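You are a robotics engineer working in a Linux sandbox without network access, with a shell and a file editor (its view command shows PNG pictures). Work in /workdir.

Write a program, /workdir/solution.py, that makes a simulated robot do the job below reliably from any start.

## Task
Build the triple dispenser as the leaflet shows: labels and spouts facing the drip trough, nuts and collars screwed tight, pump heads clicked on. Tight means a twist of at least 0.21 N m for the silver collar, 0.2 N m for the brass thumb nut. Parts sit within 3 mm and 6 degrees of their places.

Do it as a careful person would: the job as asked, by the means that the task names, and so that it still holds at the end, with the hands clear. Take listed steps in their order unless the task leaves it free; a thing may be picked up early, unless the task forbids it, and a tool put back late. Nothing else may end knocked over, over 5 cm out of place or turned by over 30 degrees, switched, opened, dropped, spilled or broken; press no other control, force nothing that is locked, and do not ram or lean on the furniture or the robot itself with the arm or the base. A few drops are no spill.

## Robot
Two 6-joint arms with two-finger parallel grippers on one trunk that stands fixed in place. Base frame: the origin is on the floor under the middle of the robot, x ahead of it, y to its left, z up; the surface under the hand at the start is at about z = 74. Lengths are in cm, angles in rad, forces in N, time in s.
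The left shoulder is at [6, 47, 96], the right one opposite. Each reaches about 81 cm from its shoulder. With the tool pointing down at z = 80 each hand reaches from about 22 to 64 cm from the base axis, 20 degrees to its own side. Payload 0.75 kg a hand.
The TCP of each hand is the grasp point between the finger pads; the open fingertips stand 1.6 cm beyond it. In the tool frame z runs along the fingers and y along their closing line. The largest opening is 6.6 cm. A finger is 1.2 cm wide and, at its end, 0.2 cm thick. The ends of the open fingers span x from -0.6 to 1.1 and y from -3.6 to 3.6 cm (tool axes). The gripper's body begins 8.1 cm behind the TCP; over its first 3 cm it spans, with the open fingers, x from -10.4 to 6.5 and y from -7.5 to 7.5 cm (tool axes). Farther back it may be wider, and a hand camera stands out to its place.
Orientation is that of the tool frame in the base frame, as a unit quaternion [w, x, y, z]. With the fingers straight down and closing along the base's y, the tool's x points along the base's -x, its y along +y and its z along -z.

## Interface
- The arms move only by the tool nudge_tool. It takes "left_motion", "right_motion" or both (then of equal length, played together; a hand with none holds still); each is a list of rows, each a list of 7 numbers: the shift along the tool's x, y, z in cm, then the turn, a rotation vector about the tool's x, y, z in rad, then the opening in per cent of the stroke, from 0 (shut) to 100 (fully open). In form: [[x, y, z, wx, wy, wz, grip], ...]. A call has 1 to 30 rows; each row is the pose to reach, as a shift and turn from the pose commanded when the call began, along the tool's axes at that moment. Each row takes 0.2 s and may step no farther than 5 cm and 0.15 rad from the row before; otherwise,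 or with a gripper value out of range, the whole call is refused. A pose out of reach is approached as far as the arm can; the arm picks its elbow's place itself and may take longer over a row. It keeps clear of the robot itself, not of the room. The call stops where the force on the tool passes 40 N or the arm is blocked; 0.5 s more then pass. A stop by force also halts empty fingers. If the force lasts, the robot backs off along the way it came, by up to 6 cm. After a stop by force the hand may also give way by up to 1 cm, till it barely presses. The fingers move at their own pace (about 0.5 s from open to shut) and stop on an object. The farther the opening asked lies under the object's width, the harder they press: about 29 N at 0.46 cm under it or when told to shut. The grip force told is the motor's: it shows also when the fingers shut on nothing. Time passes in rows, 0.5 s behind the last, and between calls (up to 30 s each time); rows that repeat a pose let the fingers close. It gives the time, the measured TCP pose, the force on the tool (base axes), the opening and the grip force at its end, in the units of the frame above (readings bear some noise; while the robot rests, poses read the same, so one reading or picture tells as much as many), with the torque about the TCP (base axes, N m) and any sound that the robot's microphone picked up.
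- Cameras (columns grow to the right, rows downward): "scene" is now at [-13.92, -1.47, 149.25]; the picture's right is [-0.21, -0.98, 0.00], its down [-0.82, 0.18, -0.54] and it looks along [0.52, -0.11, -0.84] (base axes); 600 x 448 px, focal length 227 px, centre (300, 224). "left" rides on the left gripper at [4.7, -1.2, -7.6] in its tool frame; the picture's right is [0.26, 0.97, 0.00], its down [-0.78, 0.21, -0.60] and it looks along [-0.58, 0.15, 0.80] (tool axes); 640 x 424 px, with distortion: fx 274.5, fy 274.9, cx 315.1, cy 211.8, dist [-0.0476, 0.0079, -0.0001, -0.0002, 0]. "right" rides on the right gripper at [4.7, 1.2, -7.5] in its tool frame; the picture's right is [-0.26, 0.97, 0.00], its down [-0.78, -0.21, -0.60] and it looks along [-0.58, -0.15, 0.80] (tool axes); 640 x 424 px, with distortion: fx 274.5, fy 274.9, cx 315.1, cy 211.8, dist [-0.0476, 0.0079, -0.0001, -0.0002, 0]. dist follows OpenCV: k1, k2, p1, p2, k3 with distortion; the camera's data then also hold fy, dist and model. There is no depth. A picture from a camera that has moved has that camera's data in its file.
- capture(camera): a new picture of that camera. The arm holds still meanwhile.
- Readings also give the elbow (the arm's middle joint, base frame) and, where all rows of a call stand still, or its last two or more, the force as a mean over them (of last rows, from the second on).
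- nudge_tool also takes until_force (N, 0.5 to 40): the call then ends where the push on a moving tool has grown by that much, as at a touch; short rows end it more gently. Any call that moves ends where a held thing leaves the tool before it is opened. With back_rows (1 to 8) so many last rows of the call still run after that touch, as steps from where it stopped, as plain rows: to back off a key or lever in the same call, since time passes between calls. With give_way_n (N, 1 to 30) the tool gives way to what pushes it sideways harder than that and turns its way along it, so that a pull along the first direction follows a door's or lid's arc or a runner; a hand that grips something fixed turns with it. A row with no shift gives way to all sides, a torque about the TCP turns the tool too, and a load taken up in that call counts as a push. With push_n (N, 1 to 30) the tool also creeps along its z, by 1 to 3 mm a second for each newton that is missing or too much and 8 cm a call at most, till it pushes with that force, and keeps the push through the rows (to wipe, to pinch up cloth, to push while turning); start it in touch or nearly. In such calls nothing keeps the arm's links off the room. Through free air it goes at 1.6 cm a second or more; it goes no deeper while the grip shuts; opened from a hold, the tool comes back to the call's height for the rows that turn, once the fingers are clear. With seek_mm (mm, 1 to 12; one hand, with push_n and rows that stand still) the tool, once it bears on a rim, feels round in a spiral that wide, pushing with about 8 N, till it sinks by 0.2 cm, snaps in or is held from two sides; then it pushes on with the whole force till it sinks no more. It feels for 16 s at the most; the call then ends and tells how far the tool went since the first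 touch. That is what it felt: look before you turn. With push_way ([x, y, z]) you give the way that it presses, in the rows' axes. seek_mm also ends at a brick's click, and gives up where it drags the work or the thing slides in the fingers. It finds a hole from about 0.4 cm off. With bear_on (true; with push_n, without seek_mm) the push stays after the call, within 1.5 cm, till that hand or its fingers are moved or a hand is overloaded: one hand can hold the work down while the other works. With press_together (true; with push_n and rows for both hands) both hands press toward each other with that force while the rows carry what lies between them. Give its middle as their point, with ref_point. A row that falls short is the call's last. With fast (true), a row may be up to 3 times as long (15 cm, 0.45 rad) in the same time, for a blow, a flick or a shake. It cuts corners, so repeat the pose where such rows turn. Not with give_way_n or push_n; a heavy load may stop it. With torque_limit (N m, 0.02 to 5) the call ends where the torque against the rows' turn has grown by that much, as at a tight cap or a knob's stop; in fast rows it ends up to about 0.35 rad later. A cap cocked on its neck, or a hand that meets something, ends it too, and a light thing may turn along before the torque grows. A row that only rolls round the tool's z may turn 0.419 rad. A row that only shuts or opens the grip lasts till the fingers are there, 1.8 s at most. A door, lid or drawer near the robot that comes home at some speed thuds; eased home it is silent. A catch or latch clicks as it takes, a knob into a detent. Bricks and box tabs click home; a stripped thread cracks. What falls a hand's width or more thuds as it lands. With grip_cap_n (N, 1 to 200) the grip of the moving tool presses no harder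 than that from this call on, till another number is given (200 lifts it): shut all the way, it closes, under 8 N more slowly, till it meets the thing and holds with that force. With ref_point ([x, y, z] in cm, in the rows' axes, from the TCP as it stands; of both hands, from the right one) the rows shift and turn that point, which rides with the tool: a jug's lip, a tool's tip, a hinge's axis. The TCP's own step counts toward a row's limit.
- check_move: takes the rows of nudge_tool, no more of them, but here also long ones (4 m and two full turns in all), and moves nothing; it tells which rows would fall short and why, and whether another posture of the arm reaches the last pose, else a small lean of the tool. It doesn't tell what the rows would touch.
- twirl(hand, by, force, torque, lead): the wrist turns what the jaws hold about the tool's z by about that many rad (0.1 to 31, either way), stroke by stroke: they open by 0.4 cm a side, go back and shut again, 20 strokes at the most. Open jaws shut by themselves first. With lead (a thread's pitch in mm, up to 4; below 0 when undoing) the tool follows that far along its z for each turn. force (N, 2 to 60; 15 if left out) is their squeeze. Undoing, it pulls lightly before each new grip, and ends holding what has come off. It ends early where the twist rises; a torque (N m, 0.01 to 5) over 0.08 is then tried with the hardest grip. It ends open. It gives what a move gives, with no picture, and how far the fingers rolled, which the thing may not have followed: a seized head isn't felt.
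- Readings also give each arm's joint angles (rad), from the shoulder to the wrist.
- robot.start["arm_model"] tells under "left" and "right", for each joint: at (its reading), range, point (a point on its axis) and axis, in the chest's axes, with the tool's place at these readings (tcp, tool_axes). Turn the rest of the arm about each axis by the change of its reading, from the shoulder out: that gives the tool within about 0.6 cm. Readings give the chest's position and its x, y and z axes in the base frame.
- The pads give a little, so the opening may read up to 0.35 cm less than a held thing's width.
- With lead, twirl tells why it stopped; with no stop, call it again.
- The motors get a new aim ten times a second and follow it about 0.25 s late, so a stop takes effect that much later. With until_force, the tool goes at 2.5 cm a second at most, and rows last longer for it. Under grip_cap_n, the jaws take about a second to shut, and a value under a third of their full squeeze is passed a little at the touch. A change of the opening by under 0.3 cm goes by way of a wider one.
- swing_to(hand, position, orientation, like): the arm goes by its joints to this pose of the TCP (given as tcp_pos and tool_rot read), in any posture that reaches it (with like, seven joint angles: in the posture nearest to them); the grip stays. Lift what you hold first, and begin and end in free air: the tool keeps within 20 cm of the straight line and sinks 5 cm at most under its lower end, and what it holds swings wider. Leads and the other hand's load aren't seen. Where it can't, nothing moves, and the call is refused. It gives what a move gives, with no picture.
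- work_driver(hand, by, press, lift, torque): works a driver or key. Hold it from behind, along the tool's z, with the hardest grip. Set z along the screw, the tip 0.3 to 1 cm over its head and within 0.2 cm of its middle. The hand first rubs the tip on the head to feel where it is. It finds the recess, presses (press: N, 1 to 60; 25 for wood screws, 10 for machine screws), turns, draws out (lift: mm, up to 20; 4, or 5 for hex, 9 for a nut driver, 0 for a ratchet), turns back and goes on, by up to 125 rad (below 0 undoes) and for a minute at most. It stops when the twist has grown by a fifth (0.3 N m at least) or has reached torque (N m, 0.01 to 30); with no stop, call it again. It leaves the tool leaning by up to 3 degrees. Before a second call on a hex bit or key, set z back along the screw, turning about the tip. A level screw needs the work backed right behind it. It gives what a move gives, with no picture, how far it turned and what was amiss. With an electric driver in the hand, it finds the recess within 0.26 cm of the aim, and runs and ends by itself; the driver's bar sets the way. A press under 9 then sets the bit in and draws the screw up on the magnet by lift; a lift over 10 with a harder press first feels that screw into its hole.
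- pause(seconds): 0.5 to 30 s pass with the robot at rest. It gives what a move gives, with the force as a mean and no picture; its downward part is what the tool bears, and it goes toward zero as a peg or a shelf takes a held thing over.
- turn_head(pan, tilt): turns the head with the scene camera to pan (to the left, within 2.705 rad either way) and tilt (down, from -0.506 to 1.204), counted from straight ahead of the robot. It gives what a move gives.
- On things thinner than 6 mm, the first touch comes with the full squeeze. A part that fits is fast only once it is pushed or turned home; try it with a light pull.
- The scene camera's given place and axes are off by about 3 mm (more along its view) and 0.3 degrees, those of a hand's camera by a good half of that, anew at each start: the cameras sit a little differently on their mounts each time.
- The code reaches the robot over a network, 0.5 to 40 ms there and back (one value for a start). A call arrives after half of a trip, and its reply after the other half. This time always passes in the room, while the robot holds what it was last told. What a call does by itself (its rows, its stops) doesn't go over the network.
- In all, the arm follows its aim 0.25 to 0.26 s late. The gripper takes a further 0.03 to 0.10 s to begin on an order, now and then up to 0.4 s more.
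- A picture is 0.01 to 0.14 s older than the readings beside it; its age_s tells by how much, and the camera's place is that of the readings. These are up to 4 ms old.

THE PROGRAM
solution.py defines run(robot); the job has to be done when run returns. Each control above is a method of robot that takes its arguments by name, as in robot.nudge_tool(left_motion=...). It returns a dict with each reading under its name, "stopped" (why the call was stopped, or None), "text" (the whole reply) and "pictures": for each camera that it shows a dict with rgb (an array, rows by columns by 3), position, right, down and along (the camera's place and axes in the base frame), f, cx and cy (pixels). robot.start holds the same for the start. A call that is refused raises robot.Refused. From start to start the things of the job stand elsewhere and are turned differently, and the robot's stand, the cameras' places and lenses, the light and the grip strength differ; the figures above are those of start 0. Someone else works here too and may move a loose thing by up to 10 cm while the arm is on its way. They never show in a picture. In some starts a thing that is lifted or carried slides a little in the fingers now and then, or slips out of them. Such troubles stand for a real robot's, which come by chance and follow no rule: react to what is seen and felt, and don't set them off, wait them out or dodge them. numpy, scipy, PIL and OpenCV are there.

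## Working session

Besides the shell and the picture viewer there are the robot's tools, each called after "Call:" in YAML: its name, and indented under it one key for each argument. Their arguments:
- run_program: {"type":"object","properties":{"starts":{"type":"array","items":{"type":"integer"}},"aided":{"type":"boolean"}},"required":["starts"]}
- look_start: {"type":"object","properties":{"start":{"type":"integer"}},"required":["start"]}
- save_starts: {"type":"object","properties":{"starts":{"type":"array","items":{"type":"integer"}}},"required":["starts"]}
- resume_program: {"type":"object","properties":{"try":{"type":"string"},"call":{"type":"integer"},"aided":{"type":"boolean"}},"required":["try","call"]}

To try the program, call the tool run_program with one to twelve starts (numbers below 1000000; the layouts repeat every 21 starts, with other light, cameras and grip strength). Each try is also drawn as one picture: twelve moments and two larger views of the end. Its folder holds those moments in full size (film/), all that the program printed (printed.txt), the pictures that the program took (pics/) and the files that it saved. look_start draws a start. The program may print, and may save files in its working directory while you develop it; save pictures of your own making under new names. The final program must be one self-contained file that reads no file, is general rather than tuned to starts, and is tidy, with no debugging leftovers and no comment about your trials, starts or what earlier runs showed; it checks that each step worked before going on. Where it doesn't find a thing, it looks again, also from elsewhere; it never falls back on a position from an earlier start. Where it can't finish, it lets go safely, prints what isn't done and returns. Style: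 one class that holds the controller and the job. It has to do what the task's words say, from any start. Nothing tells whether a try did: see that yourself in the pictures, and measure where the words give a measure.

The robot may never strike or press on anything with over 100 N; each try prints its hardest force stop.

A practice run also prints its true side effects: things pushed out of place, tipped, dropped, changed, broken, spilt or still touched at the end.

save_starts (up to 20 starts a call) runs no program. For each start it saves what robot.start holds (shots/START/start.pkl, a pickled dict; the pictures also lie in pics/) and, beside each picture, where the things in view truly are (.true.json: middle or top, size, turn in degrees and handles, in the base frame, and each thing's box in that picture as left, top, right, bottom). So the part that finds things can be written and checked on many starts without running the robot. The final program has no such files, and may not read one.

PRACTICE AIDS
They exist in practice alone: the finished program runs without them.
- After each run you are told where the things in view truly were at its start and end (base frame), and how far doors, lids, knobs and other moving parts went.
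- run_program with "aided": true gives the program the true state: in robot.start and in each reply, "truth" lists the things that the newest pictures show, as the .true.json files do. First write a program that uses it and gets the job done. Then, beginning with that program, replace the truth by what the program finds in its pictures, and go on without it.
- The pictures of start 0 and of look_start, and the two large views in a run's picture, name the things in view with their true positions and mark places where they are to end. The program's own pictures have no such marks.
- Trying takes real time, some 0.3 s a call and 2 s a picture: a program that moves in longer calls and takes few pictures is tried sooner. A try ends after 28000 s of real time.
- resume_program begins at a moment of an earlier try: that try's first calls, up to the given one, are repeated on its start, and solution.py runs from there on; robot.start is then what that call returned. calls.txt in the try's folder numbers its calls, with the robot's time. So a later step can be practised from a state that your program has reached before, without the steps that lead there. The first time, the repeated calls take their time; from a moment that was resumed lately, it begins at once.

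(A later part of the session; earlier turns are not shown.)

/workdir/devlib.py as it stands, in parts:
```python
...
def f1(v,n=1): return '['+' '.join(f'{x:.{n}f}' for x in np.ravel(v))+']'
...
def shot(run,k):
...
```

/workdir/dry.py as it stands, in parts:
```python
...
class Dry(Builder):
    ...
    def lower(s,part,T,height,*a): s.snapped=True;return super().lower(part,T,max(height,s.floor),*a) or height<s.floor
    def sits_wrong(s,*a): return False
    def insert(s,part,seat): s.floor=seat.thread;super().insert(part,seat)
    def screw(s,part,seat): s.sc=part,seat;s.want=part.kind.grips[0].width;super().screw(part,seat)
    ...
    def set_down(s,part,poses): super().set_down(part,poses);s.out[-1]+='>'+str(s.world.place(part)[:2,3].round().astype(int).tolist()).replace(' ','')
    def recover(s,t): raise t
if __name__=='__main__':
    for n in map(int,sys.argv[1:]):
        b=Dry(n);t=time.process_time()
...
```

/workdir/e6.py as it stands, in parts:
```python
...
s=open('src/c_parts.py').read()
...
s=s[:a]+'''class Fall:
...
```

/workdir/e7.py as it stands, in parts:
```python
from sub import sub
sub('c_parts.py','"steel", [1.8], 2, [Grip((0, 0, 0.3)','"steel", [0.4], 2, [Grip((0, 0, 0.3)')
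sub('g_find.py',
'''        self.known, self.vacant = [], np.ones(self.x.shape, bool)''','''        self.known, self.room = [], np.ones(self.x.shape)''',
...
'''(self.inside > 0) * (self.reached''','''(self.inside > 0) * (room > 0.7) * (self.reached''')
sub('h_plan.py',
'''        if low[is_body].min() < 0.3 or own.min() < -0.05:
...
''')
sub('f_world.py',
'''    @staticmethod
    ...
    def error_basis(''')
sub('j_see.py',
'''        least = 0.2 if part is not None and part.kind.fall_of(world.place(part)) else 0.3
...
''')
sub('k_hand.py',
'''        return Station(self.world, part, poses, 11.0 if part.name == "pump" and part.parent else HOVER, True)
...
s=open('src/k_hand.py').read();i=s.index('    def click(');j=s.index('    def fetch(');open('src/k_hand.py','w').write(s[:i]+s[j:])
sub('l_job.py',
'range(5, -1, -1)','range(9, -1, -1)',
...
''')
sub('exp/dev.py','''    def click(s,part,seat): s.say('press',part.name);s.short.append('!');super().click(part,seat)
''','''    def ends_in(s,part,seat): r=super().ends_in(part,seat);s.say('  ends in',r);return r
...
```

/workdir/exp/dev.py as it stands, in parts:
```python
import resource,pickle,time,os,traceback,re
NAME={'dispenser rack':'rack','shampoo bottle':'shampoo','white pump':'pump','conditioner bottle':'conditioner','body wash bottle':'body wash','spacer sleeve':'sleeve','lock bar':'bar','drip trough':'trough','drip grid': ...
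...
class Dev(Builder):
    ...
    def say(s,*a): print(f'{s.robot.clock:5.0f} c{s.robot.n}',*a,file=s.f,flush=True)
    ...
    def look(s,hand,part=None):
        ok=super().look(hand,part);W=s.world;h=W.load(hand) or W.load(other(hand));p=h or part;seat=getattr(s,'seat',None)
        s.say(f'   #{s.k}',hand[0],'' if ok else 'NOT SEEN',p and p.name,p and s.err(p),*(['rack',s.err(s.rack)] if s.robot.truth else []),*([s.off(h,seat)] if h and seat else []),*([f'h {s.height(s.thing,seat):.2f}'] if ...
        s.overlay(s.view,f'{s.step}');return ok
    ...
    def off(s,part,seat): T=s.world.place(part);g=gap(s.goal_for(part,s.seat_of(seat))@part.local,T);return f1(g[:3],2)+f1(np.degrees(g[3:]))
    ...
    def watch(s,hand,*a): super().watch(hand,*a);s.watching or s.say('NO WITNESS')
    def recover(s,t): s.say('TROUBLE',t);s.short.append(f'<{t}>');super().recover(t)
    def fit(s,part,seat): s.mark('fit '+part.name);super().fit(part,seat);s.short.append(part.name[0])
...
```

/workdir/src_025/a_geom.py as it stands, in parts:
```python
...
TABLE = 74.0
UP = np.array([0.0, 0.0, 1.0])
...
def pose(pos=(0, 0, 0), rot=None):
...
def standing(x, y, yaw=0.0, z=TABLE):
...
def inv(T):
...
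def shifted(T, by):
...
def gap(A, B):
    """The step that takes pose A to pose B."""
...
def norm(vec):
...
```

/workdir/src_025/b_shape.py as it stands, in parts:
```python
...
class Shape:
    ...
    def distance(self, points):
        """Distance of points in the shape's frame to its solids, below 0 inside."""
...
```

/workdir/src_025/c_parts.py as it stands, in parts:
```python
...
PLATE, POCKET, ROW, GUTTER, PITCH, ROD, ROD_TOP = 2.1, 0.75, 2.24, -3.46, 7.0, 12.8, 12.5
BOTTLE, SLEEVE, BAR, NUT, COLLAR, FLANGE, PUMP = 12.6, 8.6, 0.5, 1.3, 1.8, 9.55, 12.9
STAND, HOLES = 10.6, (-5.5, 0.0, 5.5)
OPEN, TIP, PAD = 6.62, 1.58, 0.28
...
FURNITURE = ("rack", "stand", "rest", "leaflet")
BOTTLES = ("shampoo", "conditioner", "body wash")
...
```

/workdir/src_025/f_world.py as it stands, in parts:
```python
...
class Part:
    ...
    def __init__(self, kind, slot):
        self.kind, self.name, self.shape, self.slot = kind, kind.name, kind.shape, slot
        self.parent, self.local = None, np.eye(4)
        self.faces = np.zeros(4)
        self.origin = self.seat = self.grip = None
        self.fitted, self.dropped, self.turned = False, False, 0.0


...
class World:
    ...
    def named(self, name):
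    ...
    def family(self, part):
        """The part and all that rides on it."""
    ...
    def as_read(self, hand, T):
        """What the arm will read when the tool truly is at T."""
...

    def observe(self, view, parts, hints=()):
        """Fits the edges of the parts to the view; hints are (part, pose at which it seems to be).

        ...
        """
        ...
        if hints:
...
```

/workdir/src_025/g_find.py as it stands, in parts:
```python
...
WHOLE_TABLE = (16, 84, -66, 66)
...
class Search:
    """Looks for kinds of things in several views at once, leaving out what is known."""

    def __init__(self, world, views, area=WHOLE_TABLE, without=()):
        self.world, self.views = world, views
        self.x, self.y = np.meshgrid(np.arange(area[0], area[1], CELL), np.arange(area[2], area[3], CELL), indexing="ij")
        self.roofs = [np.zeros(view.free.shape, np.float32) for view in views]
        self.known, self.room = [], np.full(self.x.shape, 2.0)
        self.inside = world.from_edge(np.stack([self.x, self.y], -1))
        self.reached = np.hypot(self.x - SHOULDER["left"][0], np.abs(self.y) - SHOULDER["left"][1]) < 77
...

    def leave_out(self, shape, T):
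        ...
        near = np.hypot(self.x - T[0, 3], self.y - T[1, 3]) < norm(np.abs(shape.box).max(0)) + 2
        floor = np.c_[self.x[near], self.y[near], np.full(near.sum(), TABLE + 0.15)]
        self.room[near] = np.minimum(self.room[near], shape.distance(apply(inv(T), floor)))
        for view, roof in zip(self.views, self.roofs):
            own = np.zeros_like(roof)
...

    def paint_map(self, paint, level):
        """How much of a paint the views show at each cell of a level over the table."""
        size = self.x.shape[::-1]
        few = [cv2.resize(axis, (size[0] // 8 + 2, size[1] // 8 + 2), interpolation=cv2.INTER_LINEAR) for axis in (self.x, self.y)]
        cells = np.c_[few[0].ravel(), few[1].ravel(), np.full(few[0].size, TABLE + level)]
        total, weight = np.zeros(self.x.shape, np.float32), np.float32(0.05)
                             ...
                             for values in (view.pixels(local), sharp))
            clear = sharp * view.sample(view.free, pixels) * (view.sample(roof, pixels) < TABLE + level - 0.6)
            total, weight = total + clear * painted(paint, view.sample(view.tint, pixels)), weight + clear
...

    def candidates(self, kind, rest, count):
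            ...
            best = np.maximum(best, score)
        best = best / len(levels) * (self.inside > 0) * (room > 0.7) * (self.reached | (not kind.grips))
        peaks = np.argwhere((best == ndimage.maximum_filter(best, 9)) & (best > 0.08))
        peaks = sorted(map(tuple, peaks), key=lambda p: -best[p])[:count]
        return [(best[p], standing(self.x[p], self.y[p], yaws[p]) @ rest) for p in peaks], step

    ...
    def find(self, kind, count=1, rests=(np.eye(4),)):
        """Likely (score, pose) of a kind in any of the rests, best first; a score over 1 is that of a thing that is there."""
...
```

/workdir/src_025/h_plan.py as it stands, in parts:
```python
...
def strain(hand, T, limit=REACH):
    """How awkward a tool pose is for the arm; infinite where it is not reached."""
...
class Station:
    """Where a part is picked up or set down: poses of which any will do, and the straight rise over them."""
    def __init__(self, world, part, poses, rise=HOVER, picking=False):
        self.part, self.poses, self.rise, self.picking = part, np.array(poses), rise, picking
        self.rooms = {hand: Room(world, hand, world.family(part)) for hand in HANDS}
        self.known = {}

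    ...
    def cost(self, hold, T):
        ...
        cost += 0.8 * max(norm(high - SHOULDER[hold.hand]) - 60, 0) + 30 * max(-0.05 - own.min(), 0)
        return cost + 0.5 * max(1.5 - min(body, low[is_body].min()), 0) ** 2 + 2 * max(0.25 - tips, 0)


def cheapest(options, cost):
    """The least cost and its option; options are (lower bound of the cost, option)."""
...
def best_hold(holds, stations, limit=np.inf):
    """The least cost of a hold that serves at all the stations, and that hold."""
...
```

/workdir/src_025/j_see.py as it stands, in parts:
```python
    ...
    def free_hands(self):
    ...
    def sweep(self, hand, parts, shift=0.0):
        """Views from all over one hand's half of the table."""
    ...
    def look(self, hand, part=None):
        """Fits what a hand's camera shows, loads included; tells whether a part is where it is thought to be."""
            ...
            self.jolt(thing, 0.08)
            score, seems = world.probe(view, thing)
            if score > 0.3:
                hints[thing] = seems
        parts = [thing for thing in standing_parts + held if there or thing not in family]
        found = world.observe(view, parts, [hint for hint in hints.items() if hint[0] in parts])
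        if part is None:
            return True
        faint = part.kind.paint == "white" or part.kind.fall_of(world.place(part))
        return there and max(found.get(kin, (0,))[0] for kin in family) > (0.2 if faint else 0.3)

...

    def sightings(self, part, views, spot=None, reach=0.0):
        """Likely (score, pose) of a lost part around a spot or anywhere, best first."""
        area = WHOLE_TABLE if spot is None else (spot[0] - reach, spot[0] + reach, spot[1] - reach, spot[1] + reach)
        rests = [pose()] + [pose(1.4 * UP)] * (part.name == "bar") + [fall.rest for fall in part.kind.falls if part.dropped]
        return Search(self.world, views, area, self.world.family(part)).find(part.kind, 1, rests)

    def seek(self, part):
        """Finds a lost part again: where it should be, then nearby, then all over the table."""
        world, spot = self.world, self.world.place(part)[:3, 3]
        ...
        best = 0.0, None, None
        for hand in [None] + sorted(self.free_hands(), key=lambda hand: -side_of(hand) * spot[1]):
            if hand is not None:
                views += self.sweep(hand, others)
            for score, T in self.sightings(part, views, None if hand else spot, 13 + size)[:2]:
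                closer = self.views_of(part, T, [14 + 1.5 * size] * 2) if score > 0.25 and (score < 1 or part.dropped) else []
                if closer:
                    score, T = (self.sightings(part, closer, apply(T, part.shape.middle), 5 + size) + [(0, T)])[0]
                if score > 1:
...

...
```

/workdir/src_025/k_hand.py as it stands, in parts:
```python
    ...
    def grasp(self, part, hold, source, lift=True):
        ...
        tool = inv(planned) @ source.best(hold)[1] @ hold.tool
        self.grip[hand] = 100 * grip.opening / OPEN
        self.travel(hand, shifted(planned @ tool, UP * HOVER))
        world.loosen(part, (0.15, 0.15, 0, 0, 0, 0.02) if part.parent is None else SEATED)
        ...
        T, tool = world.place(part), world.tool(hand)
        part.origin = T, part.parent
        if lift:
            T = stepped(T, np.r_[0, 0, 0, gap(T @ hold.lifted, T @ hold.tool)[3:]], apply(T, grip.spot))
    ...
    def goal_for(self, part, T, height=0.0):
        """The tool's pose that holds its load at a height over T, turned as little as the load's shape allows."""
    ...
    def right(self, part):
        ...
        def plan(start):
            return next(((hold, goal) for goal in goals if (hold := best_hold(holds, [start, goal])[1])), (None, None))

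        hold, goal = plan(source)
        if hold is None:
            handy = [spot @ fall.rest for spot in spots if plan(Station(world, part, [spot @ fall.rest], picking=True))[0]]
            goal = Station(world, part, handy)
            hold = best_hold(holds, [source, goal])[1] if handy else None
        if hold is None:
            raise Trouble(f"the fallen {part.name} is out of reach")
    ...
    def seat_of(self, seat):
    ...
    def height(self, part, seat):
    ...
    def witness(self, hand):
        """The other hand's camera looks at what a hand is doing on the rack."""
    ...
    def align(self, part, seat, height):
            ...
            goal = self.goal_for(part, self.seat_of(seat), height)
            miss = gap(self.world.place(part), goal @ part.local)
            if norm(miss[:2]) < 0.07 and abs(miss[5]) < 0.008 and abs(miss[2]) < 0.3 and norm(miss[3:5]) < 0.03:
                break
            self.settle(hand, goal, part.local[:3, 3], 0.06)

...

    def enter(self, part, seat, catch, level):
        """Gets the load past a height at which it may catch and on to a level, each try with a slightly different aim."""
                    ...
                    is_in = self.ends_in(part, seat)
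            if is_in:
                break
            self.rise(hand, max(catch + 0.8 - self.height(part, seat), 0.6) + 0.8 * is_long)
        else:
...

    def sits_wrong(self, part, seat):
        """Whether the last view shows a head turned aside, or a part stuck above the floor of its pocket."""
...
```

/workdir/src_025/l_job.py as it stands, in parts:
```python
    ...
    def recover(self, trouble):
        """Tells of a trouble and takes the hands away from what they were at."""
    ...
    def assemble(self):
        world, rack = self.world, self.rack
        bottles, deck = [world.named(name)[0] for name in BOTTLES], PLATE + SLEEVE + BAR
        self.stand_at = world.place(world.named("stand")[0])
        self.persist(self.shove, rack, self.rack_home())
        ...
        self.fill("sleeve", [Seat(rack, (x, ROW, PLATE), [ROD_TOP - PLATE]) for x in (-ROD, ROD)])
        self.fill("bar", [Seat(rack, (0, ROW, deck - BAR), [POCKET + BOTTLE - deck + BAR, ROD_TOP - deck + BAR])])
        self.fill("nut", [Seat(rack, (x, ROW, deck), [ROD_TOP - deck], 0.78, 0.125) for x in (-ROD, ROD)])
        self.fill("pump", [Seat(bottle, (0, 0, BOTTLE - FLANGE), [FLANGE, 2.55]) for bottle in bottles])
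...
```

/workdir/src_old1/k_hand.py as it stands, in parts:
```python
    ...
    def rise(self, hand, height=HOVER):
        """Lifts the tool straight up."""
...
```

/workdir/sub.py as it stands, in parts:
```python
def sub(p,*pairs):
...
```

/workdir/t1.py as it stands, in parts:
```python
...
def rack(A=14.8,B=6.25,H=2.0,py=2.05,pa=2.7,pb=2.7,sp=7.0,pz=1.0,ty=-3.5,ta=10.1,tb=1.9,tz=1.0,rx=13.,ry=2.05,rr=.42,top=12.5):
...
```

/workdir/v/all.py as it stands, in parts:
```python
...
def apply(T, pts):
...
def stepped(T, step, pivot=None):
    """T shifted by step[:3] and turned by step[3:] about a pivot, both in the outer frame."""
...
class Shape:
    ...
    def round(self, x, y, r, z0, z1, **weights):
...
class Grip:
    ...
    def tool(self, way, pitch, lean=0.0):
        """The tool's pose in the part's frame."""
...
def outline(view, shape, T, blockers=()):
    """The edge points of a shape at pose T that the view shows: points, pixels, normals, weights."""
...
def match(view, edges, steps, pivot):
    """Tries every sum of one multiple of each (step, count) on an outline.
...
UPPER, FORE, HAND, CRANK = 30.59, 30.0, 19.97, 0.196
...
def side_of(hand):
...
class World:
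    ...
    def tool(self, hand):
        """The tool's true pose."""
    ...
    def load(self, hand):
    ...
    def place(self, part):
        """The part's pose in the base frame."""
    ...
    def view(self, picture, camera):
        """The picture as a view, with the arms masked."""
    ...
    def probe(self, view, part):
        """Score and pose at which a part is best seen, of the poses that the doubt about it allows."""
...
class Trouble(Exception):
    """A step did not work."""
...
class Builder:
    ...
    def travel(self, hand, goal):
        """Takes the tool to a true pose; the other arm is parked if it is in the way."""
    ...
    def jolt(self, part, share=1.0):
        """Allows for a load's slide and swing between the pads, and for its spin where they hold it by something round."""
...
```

```bash
cd /workdir; sed -n '/^def outline/,$p' src/d_view.py; ls runs/024_start35 | sed 's/[0-9]\+//' | sort | uniq -c; df -h . | tail -1; python3 - <<'E'
import glob,re,collections,numpy as np
H=collections.defaultdict(list)
for f in sorted(glob.glob('runs/02[34]_*/log.txt')):
    L=open(f).read().splitlines();cur=None;last=None;wig=0
    for l in L:
        m=re.search(r'== fit (.*)',l)
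        if m: cur=m[1];last=None;wig=0
        if 'wiggle' in l: wig+=1
        m=re.search(r'lower (\S+) \[(\S+) (\S+) (\S+)\]\[',l)
        if m: last=float(m[4])
        if '== screw' in l and last is not None: H[cur].append((last,wig));last=None
for k,v in H.items(): print(k,sorted(v)[::4],sorted(v)[-6:],[x for x in v if x[1]])
E
```

```text
def outline(view, shape, T, blockers=()):
    """The edge points of a shape at pose T that the view shows: points, pixels, normals, weights."""
    eye = view.T[:3, 3]
    local_eye = apply(inv(T), eye)
    local, tangents, weights = shape.edges(local_eye)
    points = apply(T, local)
    seen = apply(inv(view.T), points)
    pixels = view.pixels(seen)
    ahead = view.pixels(seen + 0.02 * tangents @ (view.T[:3, :3].T @ T[:3, :3]).T) - pixels
    length = np.hypot(*ahead.T)
    keep = np.flatnonzero((seen[:, 2] > 1) & view.shows(pixels) & (length > 1e-4))
    if len(shape.solids) and len(keep):
        keep = keep[~shape.hides(local_eye, local[keep])]
    for other, at in blockers:
        if len(keep):
            back = inv(at)
            keep = keep[~other.hides(apply(back, eye), apply(back, points[keep]), -0.05)]
    normals = np.c_[-ahead[keep, 1], ahead[keep, 0]] / length[keep, None]
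    slant = np.minimum(1, length[keep] * seen[keep, 2] / (0.02 * view.focal[0]) * 1.5)
    return points[keep], pixels[keep], normals, weights[keep] * slant


def pull(view, points, normals, pivot):
    """How far edge points move along their normals for a step of their body about a pivot."""
    seen = apply(inv(view.T), points)
    scale = normals * view.focal / seen[:, 2:]
    force = np.c_[scale, -(scale * seen[:, :2]).sum(1) / seen[:, 2]] @ view.T[:3, :3].T
    return np.c_[force, np.cross(points - pivot, force)]


def match(view, edges, steps, pivot):
    """Tries every sum of one multiple of each (step, count) on an outline.

    Gives the edge contrast at the best of them, and that step about the pivot.
    """
    points, pixels, normals, weights = edges
    if weights.sum() < 4:
        return 0.0, np.zeros(6)
    some = np.searchsorted(np.cumsum(weights), (np.arange(96) + 0.5) / 96 * weights.sum())
    points, pixels, normals = points[some], pixels[some], normals[some]
    tries = np.stack(np.meshgrid(*(np.arange(-n, n + 1) for _, n in steps)), -1).reshape(-1, len(steps))
    moves = np.array([view.project(points + s[:3] + np.cross(s[3:], points - pivot)) - pixels for s, _ in steps], np.float32)
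    col, row = (np.clip(tries.astype(np.float32) @ moves[..., k] + (pixels[:, k] + 0.5).astype(np.float32),
                        0, view.size[k] - 1).astype(np.int32) for k in (0, 1))
    bins = np.round(np.arctan2(normals[:, 1], normals[:, 0]) / np.pi * BINS).astype(np.int32) % BINS
    spots = row * view.size[0] + col
    contrast = view.ridges.ravel()[spots + bins * view.free.size].sum(1) / 255
    score = contrast / np.maximum(view.free.ravel()[spots].sum(1), 0.75 * len(some))
    best = (score * (1 - 0.04 * ((tries / [max(n, 1) for _, n in steps]) ** 2).sum(1))).argmax()
    return float(score[best]), tries[best] @ np.array([s for s, _ in steps])


def slide(view, kind, T, span, twist, edges):
    """Score and pose of a thing with these edges that may have moved by span and turned by twist on its level."""
    cell = max(1.3 * norm(T[:3, 3] - view.T[:3, 3]) / view.focal[0], span / 18)
    size = kind.size if abs(T[2, 2]) < 0.9 else kind.length * (kind.alike > 0)
    turns = min(int(np.ceil(twist * size / cell)), 5)
    axes = np.eye(6)
    steps = [(axes[0] * cell, int(np.ceil(span / cell))), (axes[1] * cell, int(np.ceil(span / cell))),
             (axes[5] * twist / max(turns, 1), turns)]
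    pivot = apply(T, kind.shape.middle)
    score, step = match(view, edges, steps, pivot)
    return score, stepped(T, step, pivot)
      1 calls.txt
      1 film
      1 film.png
      1 log.txt
    324 o.jpg
      1 pics
      1 plays.pkl
      1 printed.txt
    368 shot.pkl
      1 solution.py
     45 state.pkl
      1 world.pkl
/dev/vda        252G   16G   66G  20% /
nut [(0.79, 0), (0.83, 0), (0.84, 1), (0.86, 0), (0.87, 1), (0.88, 0), (0.88, 1), (0.89, 1), (0.92, 0), (0.94, 1), (1.01, 1)] [(0.94, 1), (0.95, 2), (0.97, 1), (0.99, 0), (1.01, 1), (1.08, 1)] [(1.01, 1), (0.9, 1), (0.9, 3), (0.94, 1), (0.91, 5), (0.87, 1), (0.87, 1), (0.89, 1), (0.81, 1), (0.95, 2), (0.85, 1), (0.94, 1), (0.87, 2), (0.86, 1), (0.89, 1), (0.97, 1), (1.08, 1), (0.84, 1), (0.87, 1), (0.85, 1), (0.88, 1), (0.83, 1)]
collar [(0.69, 0), (0.79, 0), (0.82, 0), (0.83, 0), (0.84, 0), (0.85, 0), (0.86, 0), (0.86, 1), (0.87, 0), (0.88, 0), (0.89, 0), (0.89, 0), (0.9, 0), (0.91, 0), (0.93, 1)] [(0.93, 0), (0.93, 0), (0.93, 1), (0.94, 1), (0.95, 1), (0.96, 0)] [(0.84, 1), (0.81, 1), (0.93, 1), (0.79, 1), (0.85, 1), (0.94, 1), (0.79, 1), (0.86, 1), (0.95, 1), (0.73, 1), (0.76, 1), (0.89, 1), (0.86, 1), (0.86, 1)]
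```

```bash
cd /workdir; python3 - <<'E'
import glob,re,collections,numpy as np
for f in sorted(glob.glob('runs/02[234]_*/log.txt')):
    L=open(f).read().splitlines();cur=None;seq=[]
    for l in L:
        m=re.search(r'== fit (.*)',l)
        if m: cur=m[1];seq=[]
        if cur!='nut': continue
        m=re.search(r'grasp nut (\w)\w+ (\d+)',l)
        if m: seq=[m[1]+m[2]]
        if 'wiggle' in l: seq.append('~')
        if ' aim ' in l: seq.append('|')
        m=re.search(r'lower (\S+) \[(\S+) (\S+) (\S+)\]\[',l)
        if m and float(m[1])<1.5: seq.append(m[4]+('*' if 'TOUCH' in l else ''))
        if '== screw' in l and seq: print(f[5:8],f.split('start')[1][:2],*seq);seq=[];cur=None
E
```

```text
023 34 r21 | 1.18* ~ 0.82 1.01*
023 34 l0 | 1.24* ~ 0.90 0.90*
023 35 r35 | 1.66* ~ 1.54 1.72* | 1.40* ~ 1.57* | 1.37* ~ 0.91 0.90*
023 35 l0 | 1.27* ~ 0.96 0.93* 0.94*
023 37 r14 | 1.05* 0.99*
023 37 l7 | 0.83* 0.83*
023 38 r35 | 1.36* ~ 1.50 1.53* | 1.42* ~ 1.45 1.45* | 1.63* ~ 1.61* | 1.26* ~ 1.48* | 1.36* ~ 0.89* 0.91*
023 38 l0 | 0.81* 0.81
023 39 r7 | 1.32* ~ 0.90 0.87*
023 39 l0 | 0.94* 0.94*
023 40 r7 | 1.18* ~ 0.89 0.87*
023 40 l28 | 1.20* ~ 0.90* 0.89*
023 43 r21 | 1.16* ~ 0.86 0.81*
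023 43 l0 | 0.89* 0.89*
023 47 r21 | 0.87 0.85*
023 47 l0 | 1.34* ~ 1.73* | 1.35* ~ 1.33* | 0.94 0.93* 0.95*
023 49 r7 | 1.31* ~ 0.85 0.85*
023 49 l0 | 0.89* 0.89*
024 35 r35 | 1.54* ~ 1.35 1.48* | 0.93* 0.94*
024 35 l0 | 0.94* 0.87*
024 36 r21 | 1.63* ~ 1.42 1.71* | 1.19* ~ 0.88* 0.87*
024 36 l0 | 0.84* 0.84*
024 38 r7 | 1.26* ~ 0.85 0.86*
024 38 l0 | 0.89* 0.88*
024 44 r7 | 1.18* ~ 0.88* 0.89*
024 44 l0 | 0.84* 0.84*
024 45 r0 | 0.87* 0.87*
024 45 l0 | 0.88* 0.88*
024 46 r28 | 1.10* ~ 0.82 0.97*
024 46 l0 | 0.89* 0.88*
024 48 r14 | 1.27* ~ 0.87 1.08*
024 48 l7 | 1.15 0.92* 0.92*
024 49 r7 | 1.31* ~ 0.84* 0.84*
024 49 l0 | 1.34* ~ 0.87 0.87*
024 50 r7 | 0.80* 0.79*
024 50 l0 | 1.30* ~ 0.85 0.85*
024 51 r21 | 0.85* 0.83*
024 51 l0 | 1.35* ~ 0.96* 0.88*
024 52 r0 | 1.20* ~ 0.83 0.83*
024 52 l7 | 0.88* 0.88*
024 54 r7 | 0.90* 0.86*
024 54 l7 | 0.94* 0.94*
```

```bash
cd /workdir; python3 - <<'E'
import glob,re,collections,numpy as np
for f in sorted(glob.glob('runs/02[34]_*/log.txt')):
    L=open(f).read().splitlines();cur=None;seq=[]
    for l in L:
        m=re.search(r'== fit (.*)',l)
        if m: cur=m[1];seq=[]
        if cur!='nut': continue
        m=re.search(r'grasp nut (\w)\w+ (\d+)',l)
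        if m: seq=[m[1]+m[2]];first=None
        m=re.search(r'lower (\S+) \[(\S+) (\S+) (\S+)\]\[',l)
        if m and float(m[1])<1.5:
            last=(m[2],m[3])
            if first is None: first=(m[2],m[3],m[4])
        if '== screw' in l and seq: print(f[5:8],f.split('start')[1][:2],*seq,'first',*first,'end',*last,end=' ;; ' if seq[0][0]=='r' else '\n');seq=[];cur=None
E
cat > t84.py <<'E'
# wide probe on held parts
from devlib import *
import time,os,collections
def swung(W,view,part):
    T,axes=W.place(part),W.tool(part.parent)[:3,:3].T
    pivot=apply(T,part.grip.spot);out=[]
    for angle in np.arange(-0.9,0.91,0.1):
        at=stepped(T,np.r_[0,0,0,angle*axes[1]],pivot)
        score,step=match(view,outline(view,part.shape,at),[(np.r_[0,0,0,axes[1]*0.0125],4),(np.r_[axes[0]*0.04,0,0,0],8),(np.r_[axes[2]*0.06,0,0,0],8)],pivot)
        out.append((score,angle+step[3:]@axes[1],step[:3]@axes[0],step[:3]@axes[2]))
    return out
if __name__=='__main__':
  R=collections.defaultdict(list)
  for run in sys.argv[1:]:
    for l in open(f'runs/{run}/log.txt'):
        m=re.search(r'#(\d+) ([lr]) ',l)
        if not m: continue
        b,h,pic,D=shot(run,int(m[1]));W=b.world;p=W.load(h)
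        if p is None: continue
        v=W.view(pic,h);b.jolt(p,.08);s,T=W.probe(v,p);o=swung(W,v,p);best=max(o)
        far=max(x for x in o if abs(x[1])>.22)
        R[p.name].append((round(s,2),round(far[0],2),round(far[1],2),run[9:]+'#'+m[1]))
  for k,v in R.items():
    v=sorted(v,key=lambda x:x[0]-x[1]);print(k,len(v),'near',f1(np.percentile([x[0] for x in v],(0,10,50)),2),'worst',*[f'{a}/{c}@{d}:{e}' for a,c,d,e in v[:4]])
E
export OMP_NUM_THREADS=1; time (python3 t84.py 024_start35 024_start36 024_start38 024_start44 > v/x1.txt 2>&1 & python3 t84.py 024_start45 024_start46 024_start48 024_start49 > v/x2.txt 2>&1; wait); cat v/x1.txt v/x2.txt
```

```text
023 34 r21 first 0.12 0.08 1.18 end 0.06 0.00 ;; 023 34 l0 first 0.10 -0.02 1.24 end 0.05 0.02
023 35 r35 first 0.55 0.41 1.66 end 0.04 0.05 ;; 023 35 l0 first 0.04 0.08 1.27 end 0.04 0.03
023 37 r14 first 0.02 0.03 1.05 end -0.02 0.03 ;; 023 37 l7 first -0.03 0.10 0.83 end -0.03 0.10
023 38 r35 first -0.12 -0.04 1.36 end -0.13 -0.06 ;; 023 38 l0 first 0.07 0.00 0.81 end 0.08 -0.00
023 39 r7 first 0.28 0.38 1.32 end 0.04 0.00 ;; 023 39 l0 first -0.06 -0.02 0.94 end -0.06 -0.02
023 40 r7 first 0.14 0.03 1.18 end 0.07 0.02 ;; 023 40 l28 first 0.17 -0.11 1.20 end 0.08 -0.06
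023 43 r21 first 0.13 0.05 1.16 end 0.07 -0.02 ;; 023 43 l0 first 0.05 0.04 0.89 end 0.05 0.04
023 47 r21 first 0.10 -0.02 0.87 end 0.11 -0.01 ;; 023 47 l0 first 0.09 -0.22 1.34 end -0.18 0.08
023 49 r7 first 0.09 0.30 1.31 end -0.10 -0.14 ;; 023 49 l0 first 0.01 -0.02 0.89 end 0.01 -0.01
024 35 r35 first 0.41 0.31 1.54 end -0.01 -0.01 ;; 024 35 l0 first -0.01 0.01 0.94 end 0.03 -0.03
024 36 r21 first 0.33 0.25 1.63 end 0.01 -0.06 ;; 024 36 l0 first -0.04 -0.02 0.84 end -0.03 -0.03
024 38 r7 first 0.20 0.38 1.26 end 0.07 0.03 ;; 024 38 l0 first 0.03 0.00 0.89 end 0.04 -0.00
024 44 r7 first 0.05 0.07 1.18 end -0.05 -0.07 ;; 024 44 l0 first -0.01 0.05 0.84 end -0.00 0.04
024 45 r0 first 0.04 0.04 0.87 end 0.05 0.05 ;; 024 45 l0 first -0.02 -0.01 0.88 end -0.01 -0.01
024 46 r28 first 0.02 0.05 1.10 end 0.02 -0.06 ;; 024 46 l0 first 0.02 -0.01 0.89 end 0.03 -0.01
024 48 r14 first 0.11 0.10 1.27 end -0.06 -0.12 ;; 024 48 l7 first 0.06 0.02 1.15 end 0.04 -0.03
024 49 r7 first 0.25 0.20 1.31 end -0.03 0.03 ;; 024 49 l0 first 0.39 -0.25 1.34 end 0.07 -0.05
024 50 r7 first 0.01 0.02 0.80 end 0.04 0.03 ;; 024 50 l0 first 0.02 -0.05 1.30 end 0.04 -0.02
024 51 r21 first 0.06 -0.08 0.85 end 0.08 -0.06 ;; 024 51 l0 first 0.28 0.00 1.35 end -0.05 0.01
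024 52 r0 first 0.11 0.06 1.20 end 0.03 -0.00 ;; 024 52 l7 first -0.01 -0.02 0.88 end -0.01 -0.02
024 54 r7 first -0.05 0.08 0.90 end -0.01 0.10 ;; 024 54 l7 first 0.00 -0.00 0.94 end -0.00 0.00
grid 14 near [0.44 0.57 0.74] worst 0.44/0.35@-0.3:44#16 0.73/0.6@-0.51:35#61 0.52/0.36@-0.75:35#16 0.75/0.59@-0.59:44#70
trough 32 near [0.62 0.65 0.73] worst 0.63/0.54@0.25:35#45 0.71/0.54@0.26:38#35 0.62/0.45@0.29:35#32 0.65/0.48@0.25:36#19
head 58 near [0.34 0.66 0.77] worst 0.34/0.47@0.3:38#262 0.53/0.59@0.26:38#296 0.48/0.49@0.42:38#299 0.76/0.72@0.25:38#252
collar 84 near [0.28 0.53 0.64] worst 0.28/0.44@0.29:38#216 0.72/0.73@0.3:35#229 0.53/0.53@-0.29:44#252 0.75/0.74@0.29:35#250
body wash 18 near [0.47 0.58 0.67] worst 0.47/0.47@-0.71:35#83 0.57/0.49@0.26:35#84 0.59/0.5@0.29:35#78 0.62/0.48@0.27:35#79
conditioner 14 near [0.51 0.55 0.60] worst 0.51/0.6@-0.36:44#100 0.68/0.63@-0.23:44#98 0.59/0.52@-0.46:44#93 0.59/0.52@-0.33:44#96
shampoo 14 near [0.66 0.68 0.73] worst 0.66/0.47@0.49:36#67 0.68/0.49@-0.59:44#105 0.74/0.5@0.51:36#65 0.71/0.47@0.44:36#68
sleeve 23 near [0.45 0.59 0.65] worst 0.45/0.39@-0.33:36#78 0.63/0.49@-0.25:35#124 0.58/0.42@-0.3:44#119 0.65/0.48@-0.49:36#87
bar 23 near [0.57 0.64 0.68] worst 0.57/0.59@0.6:36#95 0.66/0.61@-0.71:38#90 0.68/0.4@0.26:38#100 0.64/0.35@0.94:38#96
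nut 27 near [0.44 0.69 0.76] worst 0.57/0.6@-0.26:44#173 0.44/0.47@-0.26:35#152 0.69/0.58@-0.24:36#111 0.81/0.7@-0.28:38#104
pump 59 near [0.27 0.48 0.55] worst 0.27/0.35@-0.46:35#191 0.44/0.42@-0.29:38#175 0.56/0.53@0.29:35#213 0.53/0.5@0.29:35#215
shampoo 18 near [0.61 0.66 0.71] worst 0.61/0.47@0.62:48#76 0.66/0.46@0.61:48#77 0.66/0.44@-0.71:48#74 0.7/0.45@-0.26:45#16
trough 21 near [0.53 0.69 0.74] worst 0.53/0.52@0.26:45#28 0.69/0.5@0.26:49#19 0.81/0.61@0.27:45#30 0.79/0.59@0.27:48#39
grid 18 near [0.29 0.60 0.72] worst 0.29/0.49@0.27:45#58 0.63/0.64@0.29:45#46 0.74/0.65@0.31:45#44 0.53/0.44@-0.6:49#16
conditioner 13 near [0.35 0.43 0.64] worst 0.35/0.35@-0.4:46#52 0.4/0.39@-0.51:46#54 0.54/0.35@0.52:48#67 0.61/0.37@0.51:45#84
body wash 13 near [0.62 0.64 0.68] worst 0.68/0.51@0.31:46#45 0.62/0.44@0.51:45#93 0.68/0.5@0.3:46#46 0.71/0.49@0.31:46#43
sleeve 21 near [0.57 0.62 0.67] worst 0.57/0.45@0.26:49#75 0.68/0.54@0.9:45#104 0.62/0.46@-0.29:48#89 0.66/0.5@-0.23:46#74
bar 20 near [0.42 0.51 0.68] worst 0.46/0.52@0.71:46#105 0.42/0.37@0.25:46#103 0.68/0.6@0.3:48#106 0.72/0.59@-0.5:46#91
nut 22 near [0.60 0.69 0.74] worst 0.67/0.64@-0.26:48#146 0.6/0.55@-0.26:48#120 0.71/0.66@-0.28:48#147 0.7/0.63@-0.29:48#144
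pump 57 near [0.40 0.49 0.55] worst 0.4/0.46@-0.28:45#193 0.4/0.44@-0.33:45#194 0.5/0.44@-0.3:45#187 0.49/0.43@-0.3:45#191
collar 71 near [0.50 0.58 0.65] worst 0.53/0.48@-0.25:45#266 0.57/0.51@-0.26:48#223 0.5/0.41@0.29:48#202 0.54/0.44@-0.26:45#261
head 54 near [0.42 0.64 0.74] worst 0.42/0.69@-0.48:49#281 0.49/0.68@-0.25:45#304 0.58/0.74@0.24:49#275 0.72/0.7@-0.28:45#302
real	1m46.423s
user	2m56.669s
sys	0m22.592s
```

```bash
cd /workdir; cat > t85.py <<'E'
from t84 import *
ims=[]
def show(b,v,p,tag):
    W=b.world;b.jolt(p,.08);s,T=W.probe(v,p);o=swung(W,v,p);sc,a,dx,dz=max(o);ax=W.tool(p.parent)[:3,:3].T;T0=W.place(p);piv=apply(T0,p.grip.spot)
    T2=stepped(T0,np.r_[dx*ax[0]+dz*ax[2],a*ax[1]],piv)
    im=cv2.resize(np.ascontiguousarray(v.rgb[...,::-1]),None,fx=1.5,fy=1.5,interpolation=cv2.INTER_CUBIC)
    for X,c in((T,(0,0,255)),(T2,(0,255,0))):
        for x,y in ((outline(v,p.shape,X)[1]+.5)*1.5-.5).round().astype(int): im[y:y+1,x:x+1]=c
    im=np.ascontiguousarray(im[20:440,340:660]);cv2.putText(im,f'{tag} {s:.2f}/{sc:.2f} a{a:.2f} {dx:.2f} {dz:.2f}',(2,14),0,.42,(255,255,0),1);ims.append(im)
for a in '49:281 45:304 49:275 38:262 38:216 45:58 44:100 35:191'.split():
    r,k=a.split(':');b,h,pic,D=shot('024_start'+r,int(k));show(b,b.world.view(pic,h),b.world.load(h),a)
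# borrowed state
ks=[int(m[1]) for l in open('runs/024_start45/log.txt') if (m:=re.search(r'#(\d+) l +sleeve .*\]\[',l))]
for k in (395,413,421,429):
    b,h,pic,D=shot('024_start45',ks[-1]);pic={**pic,'rgb':cv2.imread(f'runs/025_start61/pics/{k}_left.png')[...,::-1].copy()};show(b,b.world.view(pic,h),b.world.load(h),f'61:{k}')
cv2.imwrite('v/a.png',np.vstack([np.hstack(ims[i:i+4]) for i in range(0,12,4)]))
E
rm -f v/a.png; OMP_NUM_THREADS=1 python3 t85.py
```

```text
(no output)
```

View /workdir/v/a.png

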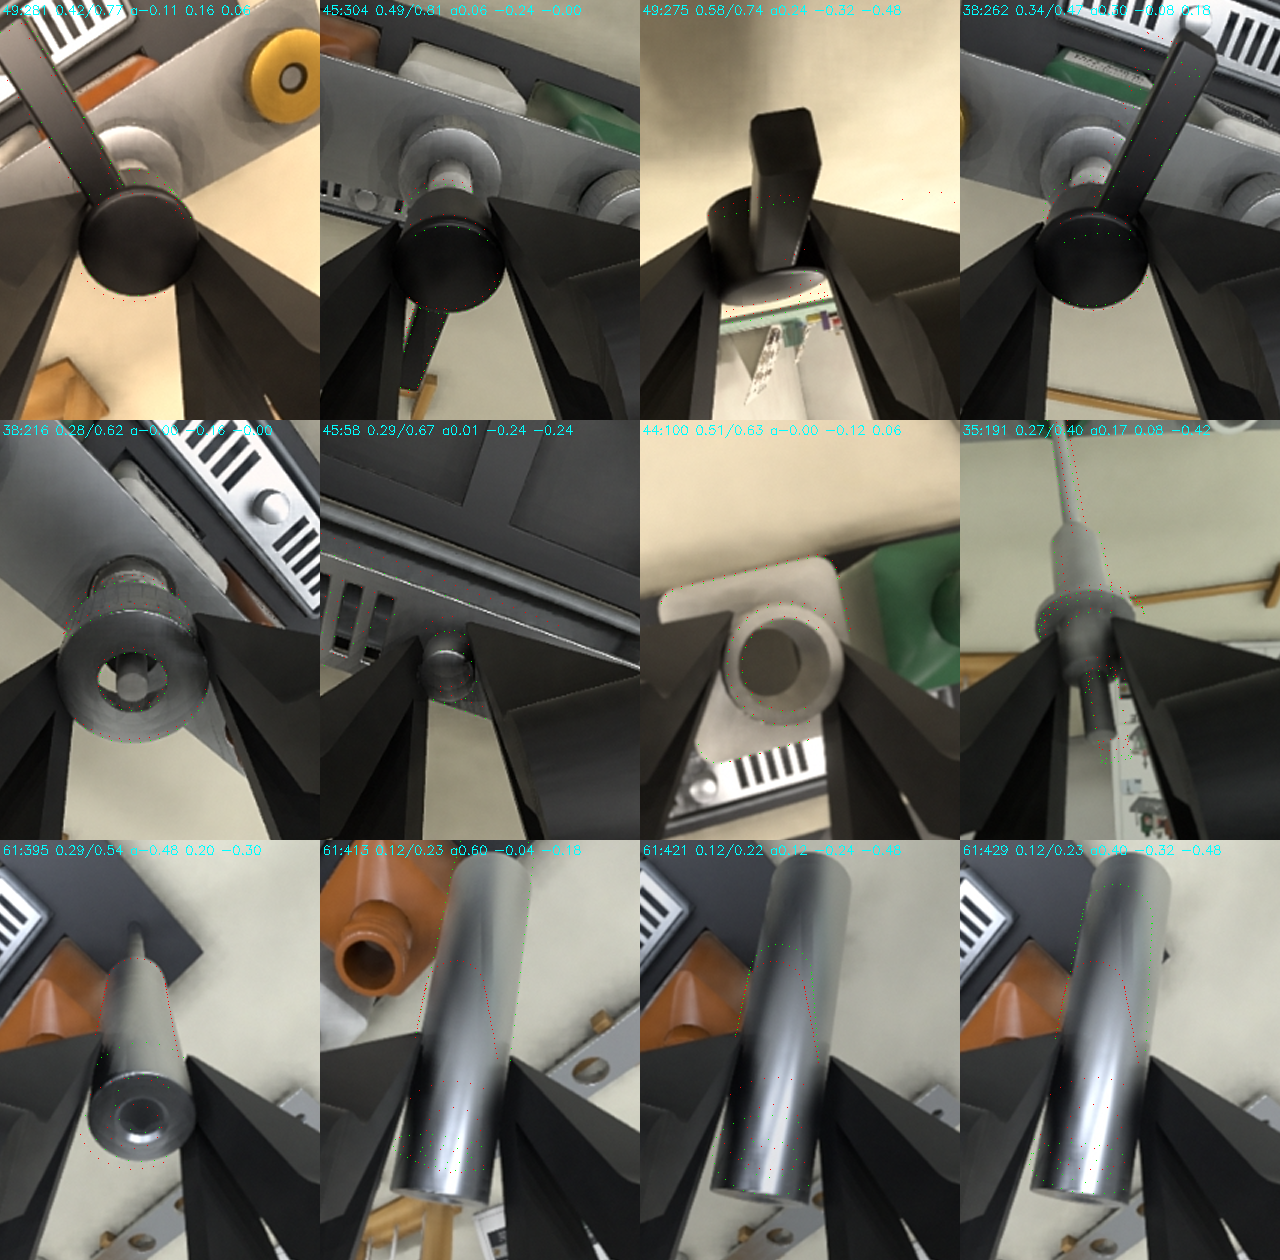

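```bash
cd /workdir; python3 - <<'E'
from sub import sub
# ---- wide tracking of loads
sub('f_world.py','''    def observe(self, view, parts, hints=()):''','''    def probe_widely(self, view, part):
        """Score and pose at which a load is best seen if it has swung or slid far between the pads."""
        T, (across, closing, along) = self.place(part), self.tool(part.parent)[:3, :3].T
        pivot, options = apply(T, part.grip.spot), []
        steps = [(np.r_[0, 0, 0, 0.0125 * closing], 4), (np.r_[0.04 * across, 0, 0, 0], 10), (np.r_[0.06 * along, 0, 0, 0], 8)]
        for swing, risen in product(np.linspace(-0.9, 0.9, 19), np.arange(0, 0.3 * part.grip.spot[2], 1.0)):
            at = stepped(T @ pose(risen * UP), np.r_[0, 0, 0, swing * closing], pivot)
            score, step = match(view, outline(view, part.shape, at), steps, pivot)
            options.append((score * (1 - 0.2 * abs(swing) - 0.04 * risen), stepped(at, step, pivot)))
        return max(options, key=lambda option: option[0])

    def observe(self, view, parts, hints=()):''',
'''        self.origin = self.seat = self.grip = None
''','''        self.origin = self.seat = self.grip = None
        self.misses = []
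''')
sub('j_see.py','''            score, seems = world.probe(view, thing)
            if score > 0.3:
''','''            score, seems = world.probe(view, thing)
            if thing.parent == hand and score < 0.65:
                better, at = world.probe_widely(view, thing)
                if better > max(score + 0.1, 0.3):
                    thing.local = inv(world.tool(hand)) @ at
                    self.jolt(thing, 0.7)
                    score, seems = world.probe(view, thing)
            if score > 0.3:
''',
'''    def sightings(self, part, views, spot=None, reach=0.0):
        """Likely (score, pose) of a lost part around a spot or anywhere, best first."""
        area = WHOLE_TABLE if spot is None else (spot[0] - reach, spot[0] + reach, spot[1] - reach, spot[1] + reach)
        rests = [pose()] + [pose(1.4 * UP)] * (part.name == "bar") + [fall.rest for fall in part.kind.falls if part.dropped]
        return Search(self.world, views, area, self.world.family(part)).find(part.kind, 1, rests)

    def seek(self, part):
        """Finds a lost part again: where it should be, then nearby, then all over the table."""''',
'''    def sightings(self, part, views, floor, spot=None, reach=0.0):
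        """Likely (score, pose) of a lost part on a floor, around a spot or anywhere, best first."""
        area = WHOLE_TABLE if spot is None else (spot[0] - reach, spot[0] + reach, spot[1] - reach, spot[1] + reach)
        rests = [pose()] + [pose(1.4 * UP)] * (part.name == "bar") + [fall.rest for fall in part.kind.falls if part.dropped]
        return Search(self.world, views, area, self.world.family(part), floor).find(part.kind, 1, rests)

    def seek(self, part):
        """Finds a lost part again: where it should be, then nearby, then all over the table, then on the rack."""''',
'''        for hand in [None] + sorted(self.free_hands(), key=lambda hand: -side_of(hand) * spot[1]):
            if hand is not None:
                views += self.sweep(hand, others)
            for score, T in self.sightings(part, views, None if hand else spot, 13 + size)[:2]:
''','''        places = [(None, TABLE, spot)]
        places += [(hand, TABLE, None) for hand in sorted(self.free_hands(), key=lambda hand: -side_of(hand) * spot[1])]
        places += [(None, TABLE + level, world.place(self.rack)[:3, 3]) for level in (DECK, PLATE) if part.name not in FURNITURE]
        for hand, floor, around in places:
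            if hand is not None:
                views += self.sweep(hand, others)
            for score, T in self.sightings(part, views, floor, around, 14 + size)[:2]:
''',
'''self.sightings(part, closer, apply(T, part.shape.middle), 5 + size)''','''self.sightings(part, closer, floor, apply(T, part.shape.middle), 5 + size)''')
sub('c_parts.py','''STAND, HOLES = 10.6, (-5.5, 0.0, 5.5)''','''DECK, STAND, HOLES = PLATE + SLEEVE + BAR, 10.6, (-5.5, 0.0, 5.5)''')
sub('l_job.py','''        bottles, deck = [world.named(name)[0] for name in BOTTLES], PLATE + SLEEVE + BAR
''','''        bottles = [world.named(name)[0] for name in BOTTLES]
''','''(0, ROW, deck - BAR), [POCKET + BOTTLE - deck + BAR, ROD_TOP - deck + BAR])''','''(0, ROW, DECK - BAR), [POCKET + BOTTLE - DECK + BAR, ROD_TOP - DECK + BAR])''',
'''(x, ROW, deck), [ROD_TOP - deck]''','''(x, ROW, DECK), [ROD_TOP - DECK]''')
# ---- search on higher floors
sub('g_find.py','''    """Looks for kinds of things in several views at once, leaving out what is known."""

    def __init__(self, world, views, area=WHOLE_TABLE, without=()):
        self.world, self.views = world, views
''','''    """Looks for kinds of things in several views at once, leaving out what is known.

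    They are sought on the table, or on a higher floor where known things would bear them.
    """

    def __init__(self, world, views, area=WHOLE_TABLE, without=(), floor=TABLE):
        self.views, self.floor = views, floor
''','''        self.known, self.room = [], np.full(self.x.shape, 2.0)
''','''        self.known, self.room, self.borne = [], np.full(self.x.shape, 2.0), np.full(self.x.shape, floor == TABLE)
''','''        floor = np.c_[self.x[near], self.y[near], np.full(near.sum(), TABLE + 0.15)]
        self.room[near] = np.minimum(self.room[near], shape.distance(apply(inv(T), floor)))
''','''        under, over = (shape.distance(apply(inv(T), np.c_[self.x[near], self.y[near], np.full(near.sum(), self.floor + up)]))
                       for up in (-0.2, 0.15 if self.floor == TABLE else 1.6))
        self.borne[near] |= under < 0.1
        self.room[near] = np.minimum(self.room[near], over)
''','''        """How much of a paint the views show at each cell of a level over the table."""''','''        """How much of a paint the views show at each cell of a level over the floor."""''',
'''np.full(few[0].size, TABLE + level)]''','''np.full(few[0].size, self.floor + level)]''',
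'''< TABLE + level - 0.6)''','''< self.floor + level - 0.6)''',
'''* (room > 0.7) * (self.reached''','''* (room > 0.7) * self.borne * (self.reached''',
'''standing(self.x[p], self.y[p], yaws[p]) @ rest''','''standing(self.x[p], self.y[p], yaws[p], self.floor) @ rest''')
# ---- planner
sub('h_plan.py','''        self.part, self.poses, self.rise, self.picking = part, np.array(poses), rise, picking
''','''        self.world, self.part, self.poses, self.rise, self.picking = world, part, np.array(poses), rise, picking
''','''        return cost + 0.5 * max(1.5 - min(body, low[is_body].min()), 0) ** 2 + 2 * max(0.25 - tips, 0)
''','''        cost += 0.5 * max(1.5 - min(body, low[is_body].min()), 0) ** 2 + 2 * max(0.25 - tips, 0)
        return cost + (self.risk(hold.hand, tools[0]) if self.picking else 0)

    def risk(self, hand, tool):
        """The cost of picking at a tool pose that has failed more than once, or that the arm's error puts out of reach."""
        misses = sum(by == hand and norm(gap(T, tool) * (1, 1, 1, 10, 10, 10)) < 2.5 for by, T in self.part.misses)
        return 3 * max(misses - 1, 0) + 8 * (strain(hand, self.world.as_read(hand, tool), 60.33) == np.inf)
''')
sub('k_hand.py','''        self.grip[hand] = 100 * grip.opening / OPEN
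        self.travel(hand, shifted(planned''','''        part.misses.append((hand, planned @ tool))
        self.grip[hand] = 100 * grip.opening / OPEN
        self.travel(hand, shifted(planned''',
'''        part.origin = T, part.parent
''','''        part.origin, part.misses = (T, part.parent), []
''',
'''            return next(((hold, goal) for goal in goals if (hold := best_hold(holds, [start, goal])[1])), (None, None))

        hold, goal = plan(source)
        if hold is None:
            handy = [spot @ fall.rest for spot in spots if plan(Station(world, part, [spot @ fall.rest], picking=True))[0]]
            goal = Station(world, part, handy)
            hold = best_hold(holds, [source, goal])[1] if handy else None
''','''            plans = ((*best_hold(holds, [start, goal]), goal) for goal in goals)
            return next((found for found in plans if found[1] is not None), (np.inf, None, None))

        cost, hold, goal = plan(source)
        if cost > 10:
            lying = [spot @ fall.rest for spot in spots]
            later = [plan(Station(world, part, [T], picking=True))[0] for T in lying]
            stops = [(then, (then, Station(world, part, [T]))) for then, T in zip(later, lying) if then < cost - 4]
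            total, stop = cheapest(stops, lambda stop: stop[0] + 0.3 * best_hold(holds, [source, stop[1]])[0])
            if total < cost - 2:
                hold, goal = best_hold(holds, [source, stop[1]])[1], stop[1]
''',
'''            miss = gap(self.world.place(part), goal @ part.local)
            if norm(miss[:2]) < 0.07''','''            miss = gap(self.world.place(part), goal @ part.local)
            if norm(miss[3:5]) > 0.3:
                raise Trouble(f"the {part.name} has swung in the fingers")
            if norm(miss[:2]) < 0.07''',
'''    def enter(self, part, seat, catch, level):''','''    def seems_in(self, part, seat, level):
        """Looks whether the load is upright in its seat and under a level, and has not just given way in the fingers."""
        self.look(part.parent)
        self.witness(part.parent)
        miss = gap(self.world.place(part), self.goal_for(part, self.seat_of(seat)) @ part.local)
        return -miss[2] < level and norm(miss[:2]) < 0.6 and norm(miss[3:5]) < 0.2

    def enter(self, part, seat, catch, level):''',
'''            if is_in:
                break
            self.rise(hand, max(catch''','''            if is_in and catch == seat.catches[-1] and not is_long and not seat.clicks:
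                is_in = self.seems_in(part, seat, max(level, catch - 0.6) + 0.03 * attempt)
            if is_in:
                break
            self.rise(hand, max(catch''')
sub('exp/dev.py','''    def sits_wrong(s''','''    def seems_in(s,part,seat,level): h=s.height(part,seat);r=super().seems_in(part,seat,level);s.say(f'  seems in {part.name} {r} {h:.2f}',s.off(part,seat));r or s.short.append('?');return r
    def sits_wrong(s''',
"    def recover(s,t): s.say('TROUBLE',t);s.short.append(f'<{t}>');super().recover(t)","""    def recover(s,t):
        s.say('TROUBLE',t);s.short.append(f'<{t}>')
        with contextlib.redirect_stdout(s.f): super().recover(t)""",
"import resource,","import contextlib,resource,",
"        ok=super().look(hand,part);W=s.world;","""        W=s.world;q=W.load(hand);L=q and q.local;ok=super().look(hand,part)
        if q and norm((g:=gap(L@pose(q.grip.spot),q.local@pose(q.grip.spot)))*(1,1,1,3,3,3))>.25: s.say('  MOVED IN HAND',f1(g,2))
        """)
sub('./dry.py',"    def sits_wrong(s,*a): return False","    def sits_wrong(s,*a): return False\n    def seems_in(s,*a): return True")
E
grep -n "def standing" -A4 src/a_geom.py; grep -n "def gap" -A12 src/a_geom.py;  grep -n "def tilted" -A10 src/b_shape.py; grep -n "self.world" src/g_find.py; python3 build.py; python3 unused.py
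```

```text
45:def standing(x, y, yaw=0.0, z=TABLE):
46-    return pose((x, y, z), turn((0, 0, yaw)))
47-
48-
49-def inv(T):
68:def gap(A, B):
69-    """The step that takes pose A to pose B."""
70-    return np.r_[B[:3, 3] - A[:3, 3], turn_of(B[:3, :3] @ A[:3, :3].T)]
71-
72-
73-def nearest_on(path, T):
74-    """The pose on a path of poses that lies nearest to T."""
75-    between = [stepped(A, gap(A, B) * share) for A, B in zip(path, path[1:]) for share in np.linspace(0, 1, 6)]
76-    return min(between, key=lambda B: norm(gap(B, T) * (1, 1, 1, 3, 3, 3)))
77-
78-
79-def spins(T, count):
80-    """T turned about its own z in count equal steps."""
114:    def tilted(self, tilt):
115-        """The pose at which the shape, turned by a rotation vector in degrees, touches the level 0 under its middle."""
116-        rot = turn(np.radians(tilt))
117-        return pose(-np.r_[rot[:2] @ self.middle, (self.corners @ rot[2]).min()], rot)
118-
119-    def hides(self, eye, points, slack=0.03):
120-        """Which of the points lie behind this shape for an eye, all in the shape's frame."""
121-        x, y, a, b, r, z0, z1 = self.solids.T
122-        way = (points - eye)[:, None, :]
123-        way = np.where(np.abs(way) < 1e-9, 1e-9, way)
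124-        is_round = r >= np.maximum(a, b) - 1e-6
def run
lines 2624 max 155 prints 3 open []
["# The rack's frame has x along the row of bottles and the trough on its -y side."]
```

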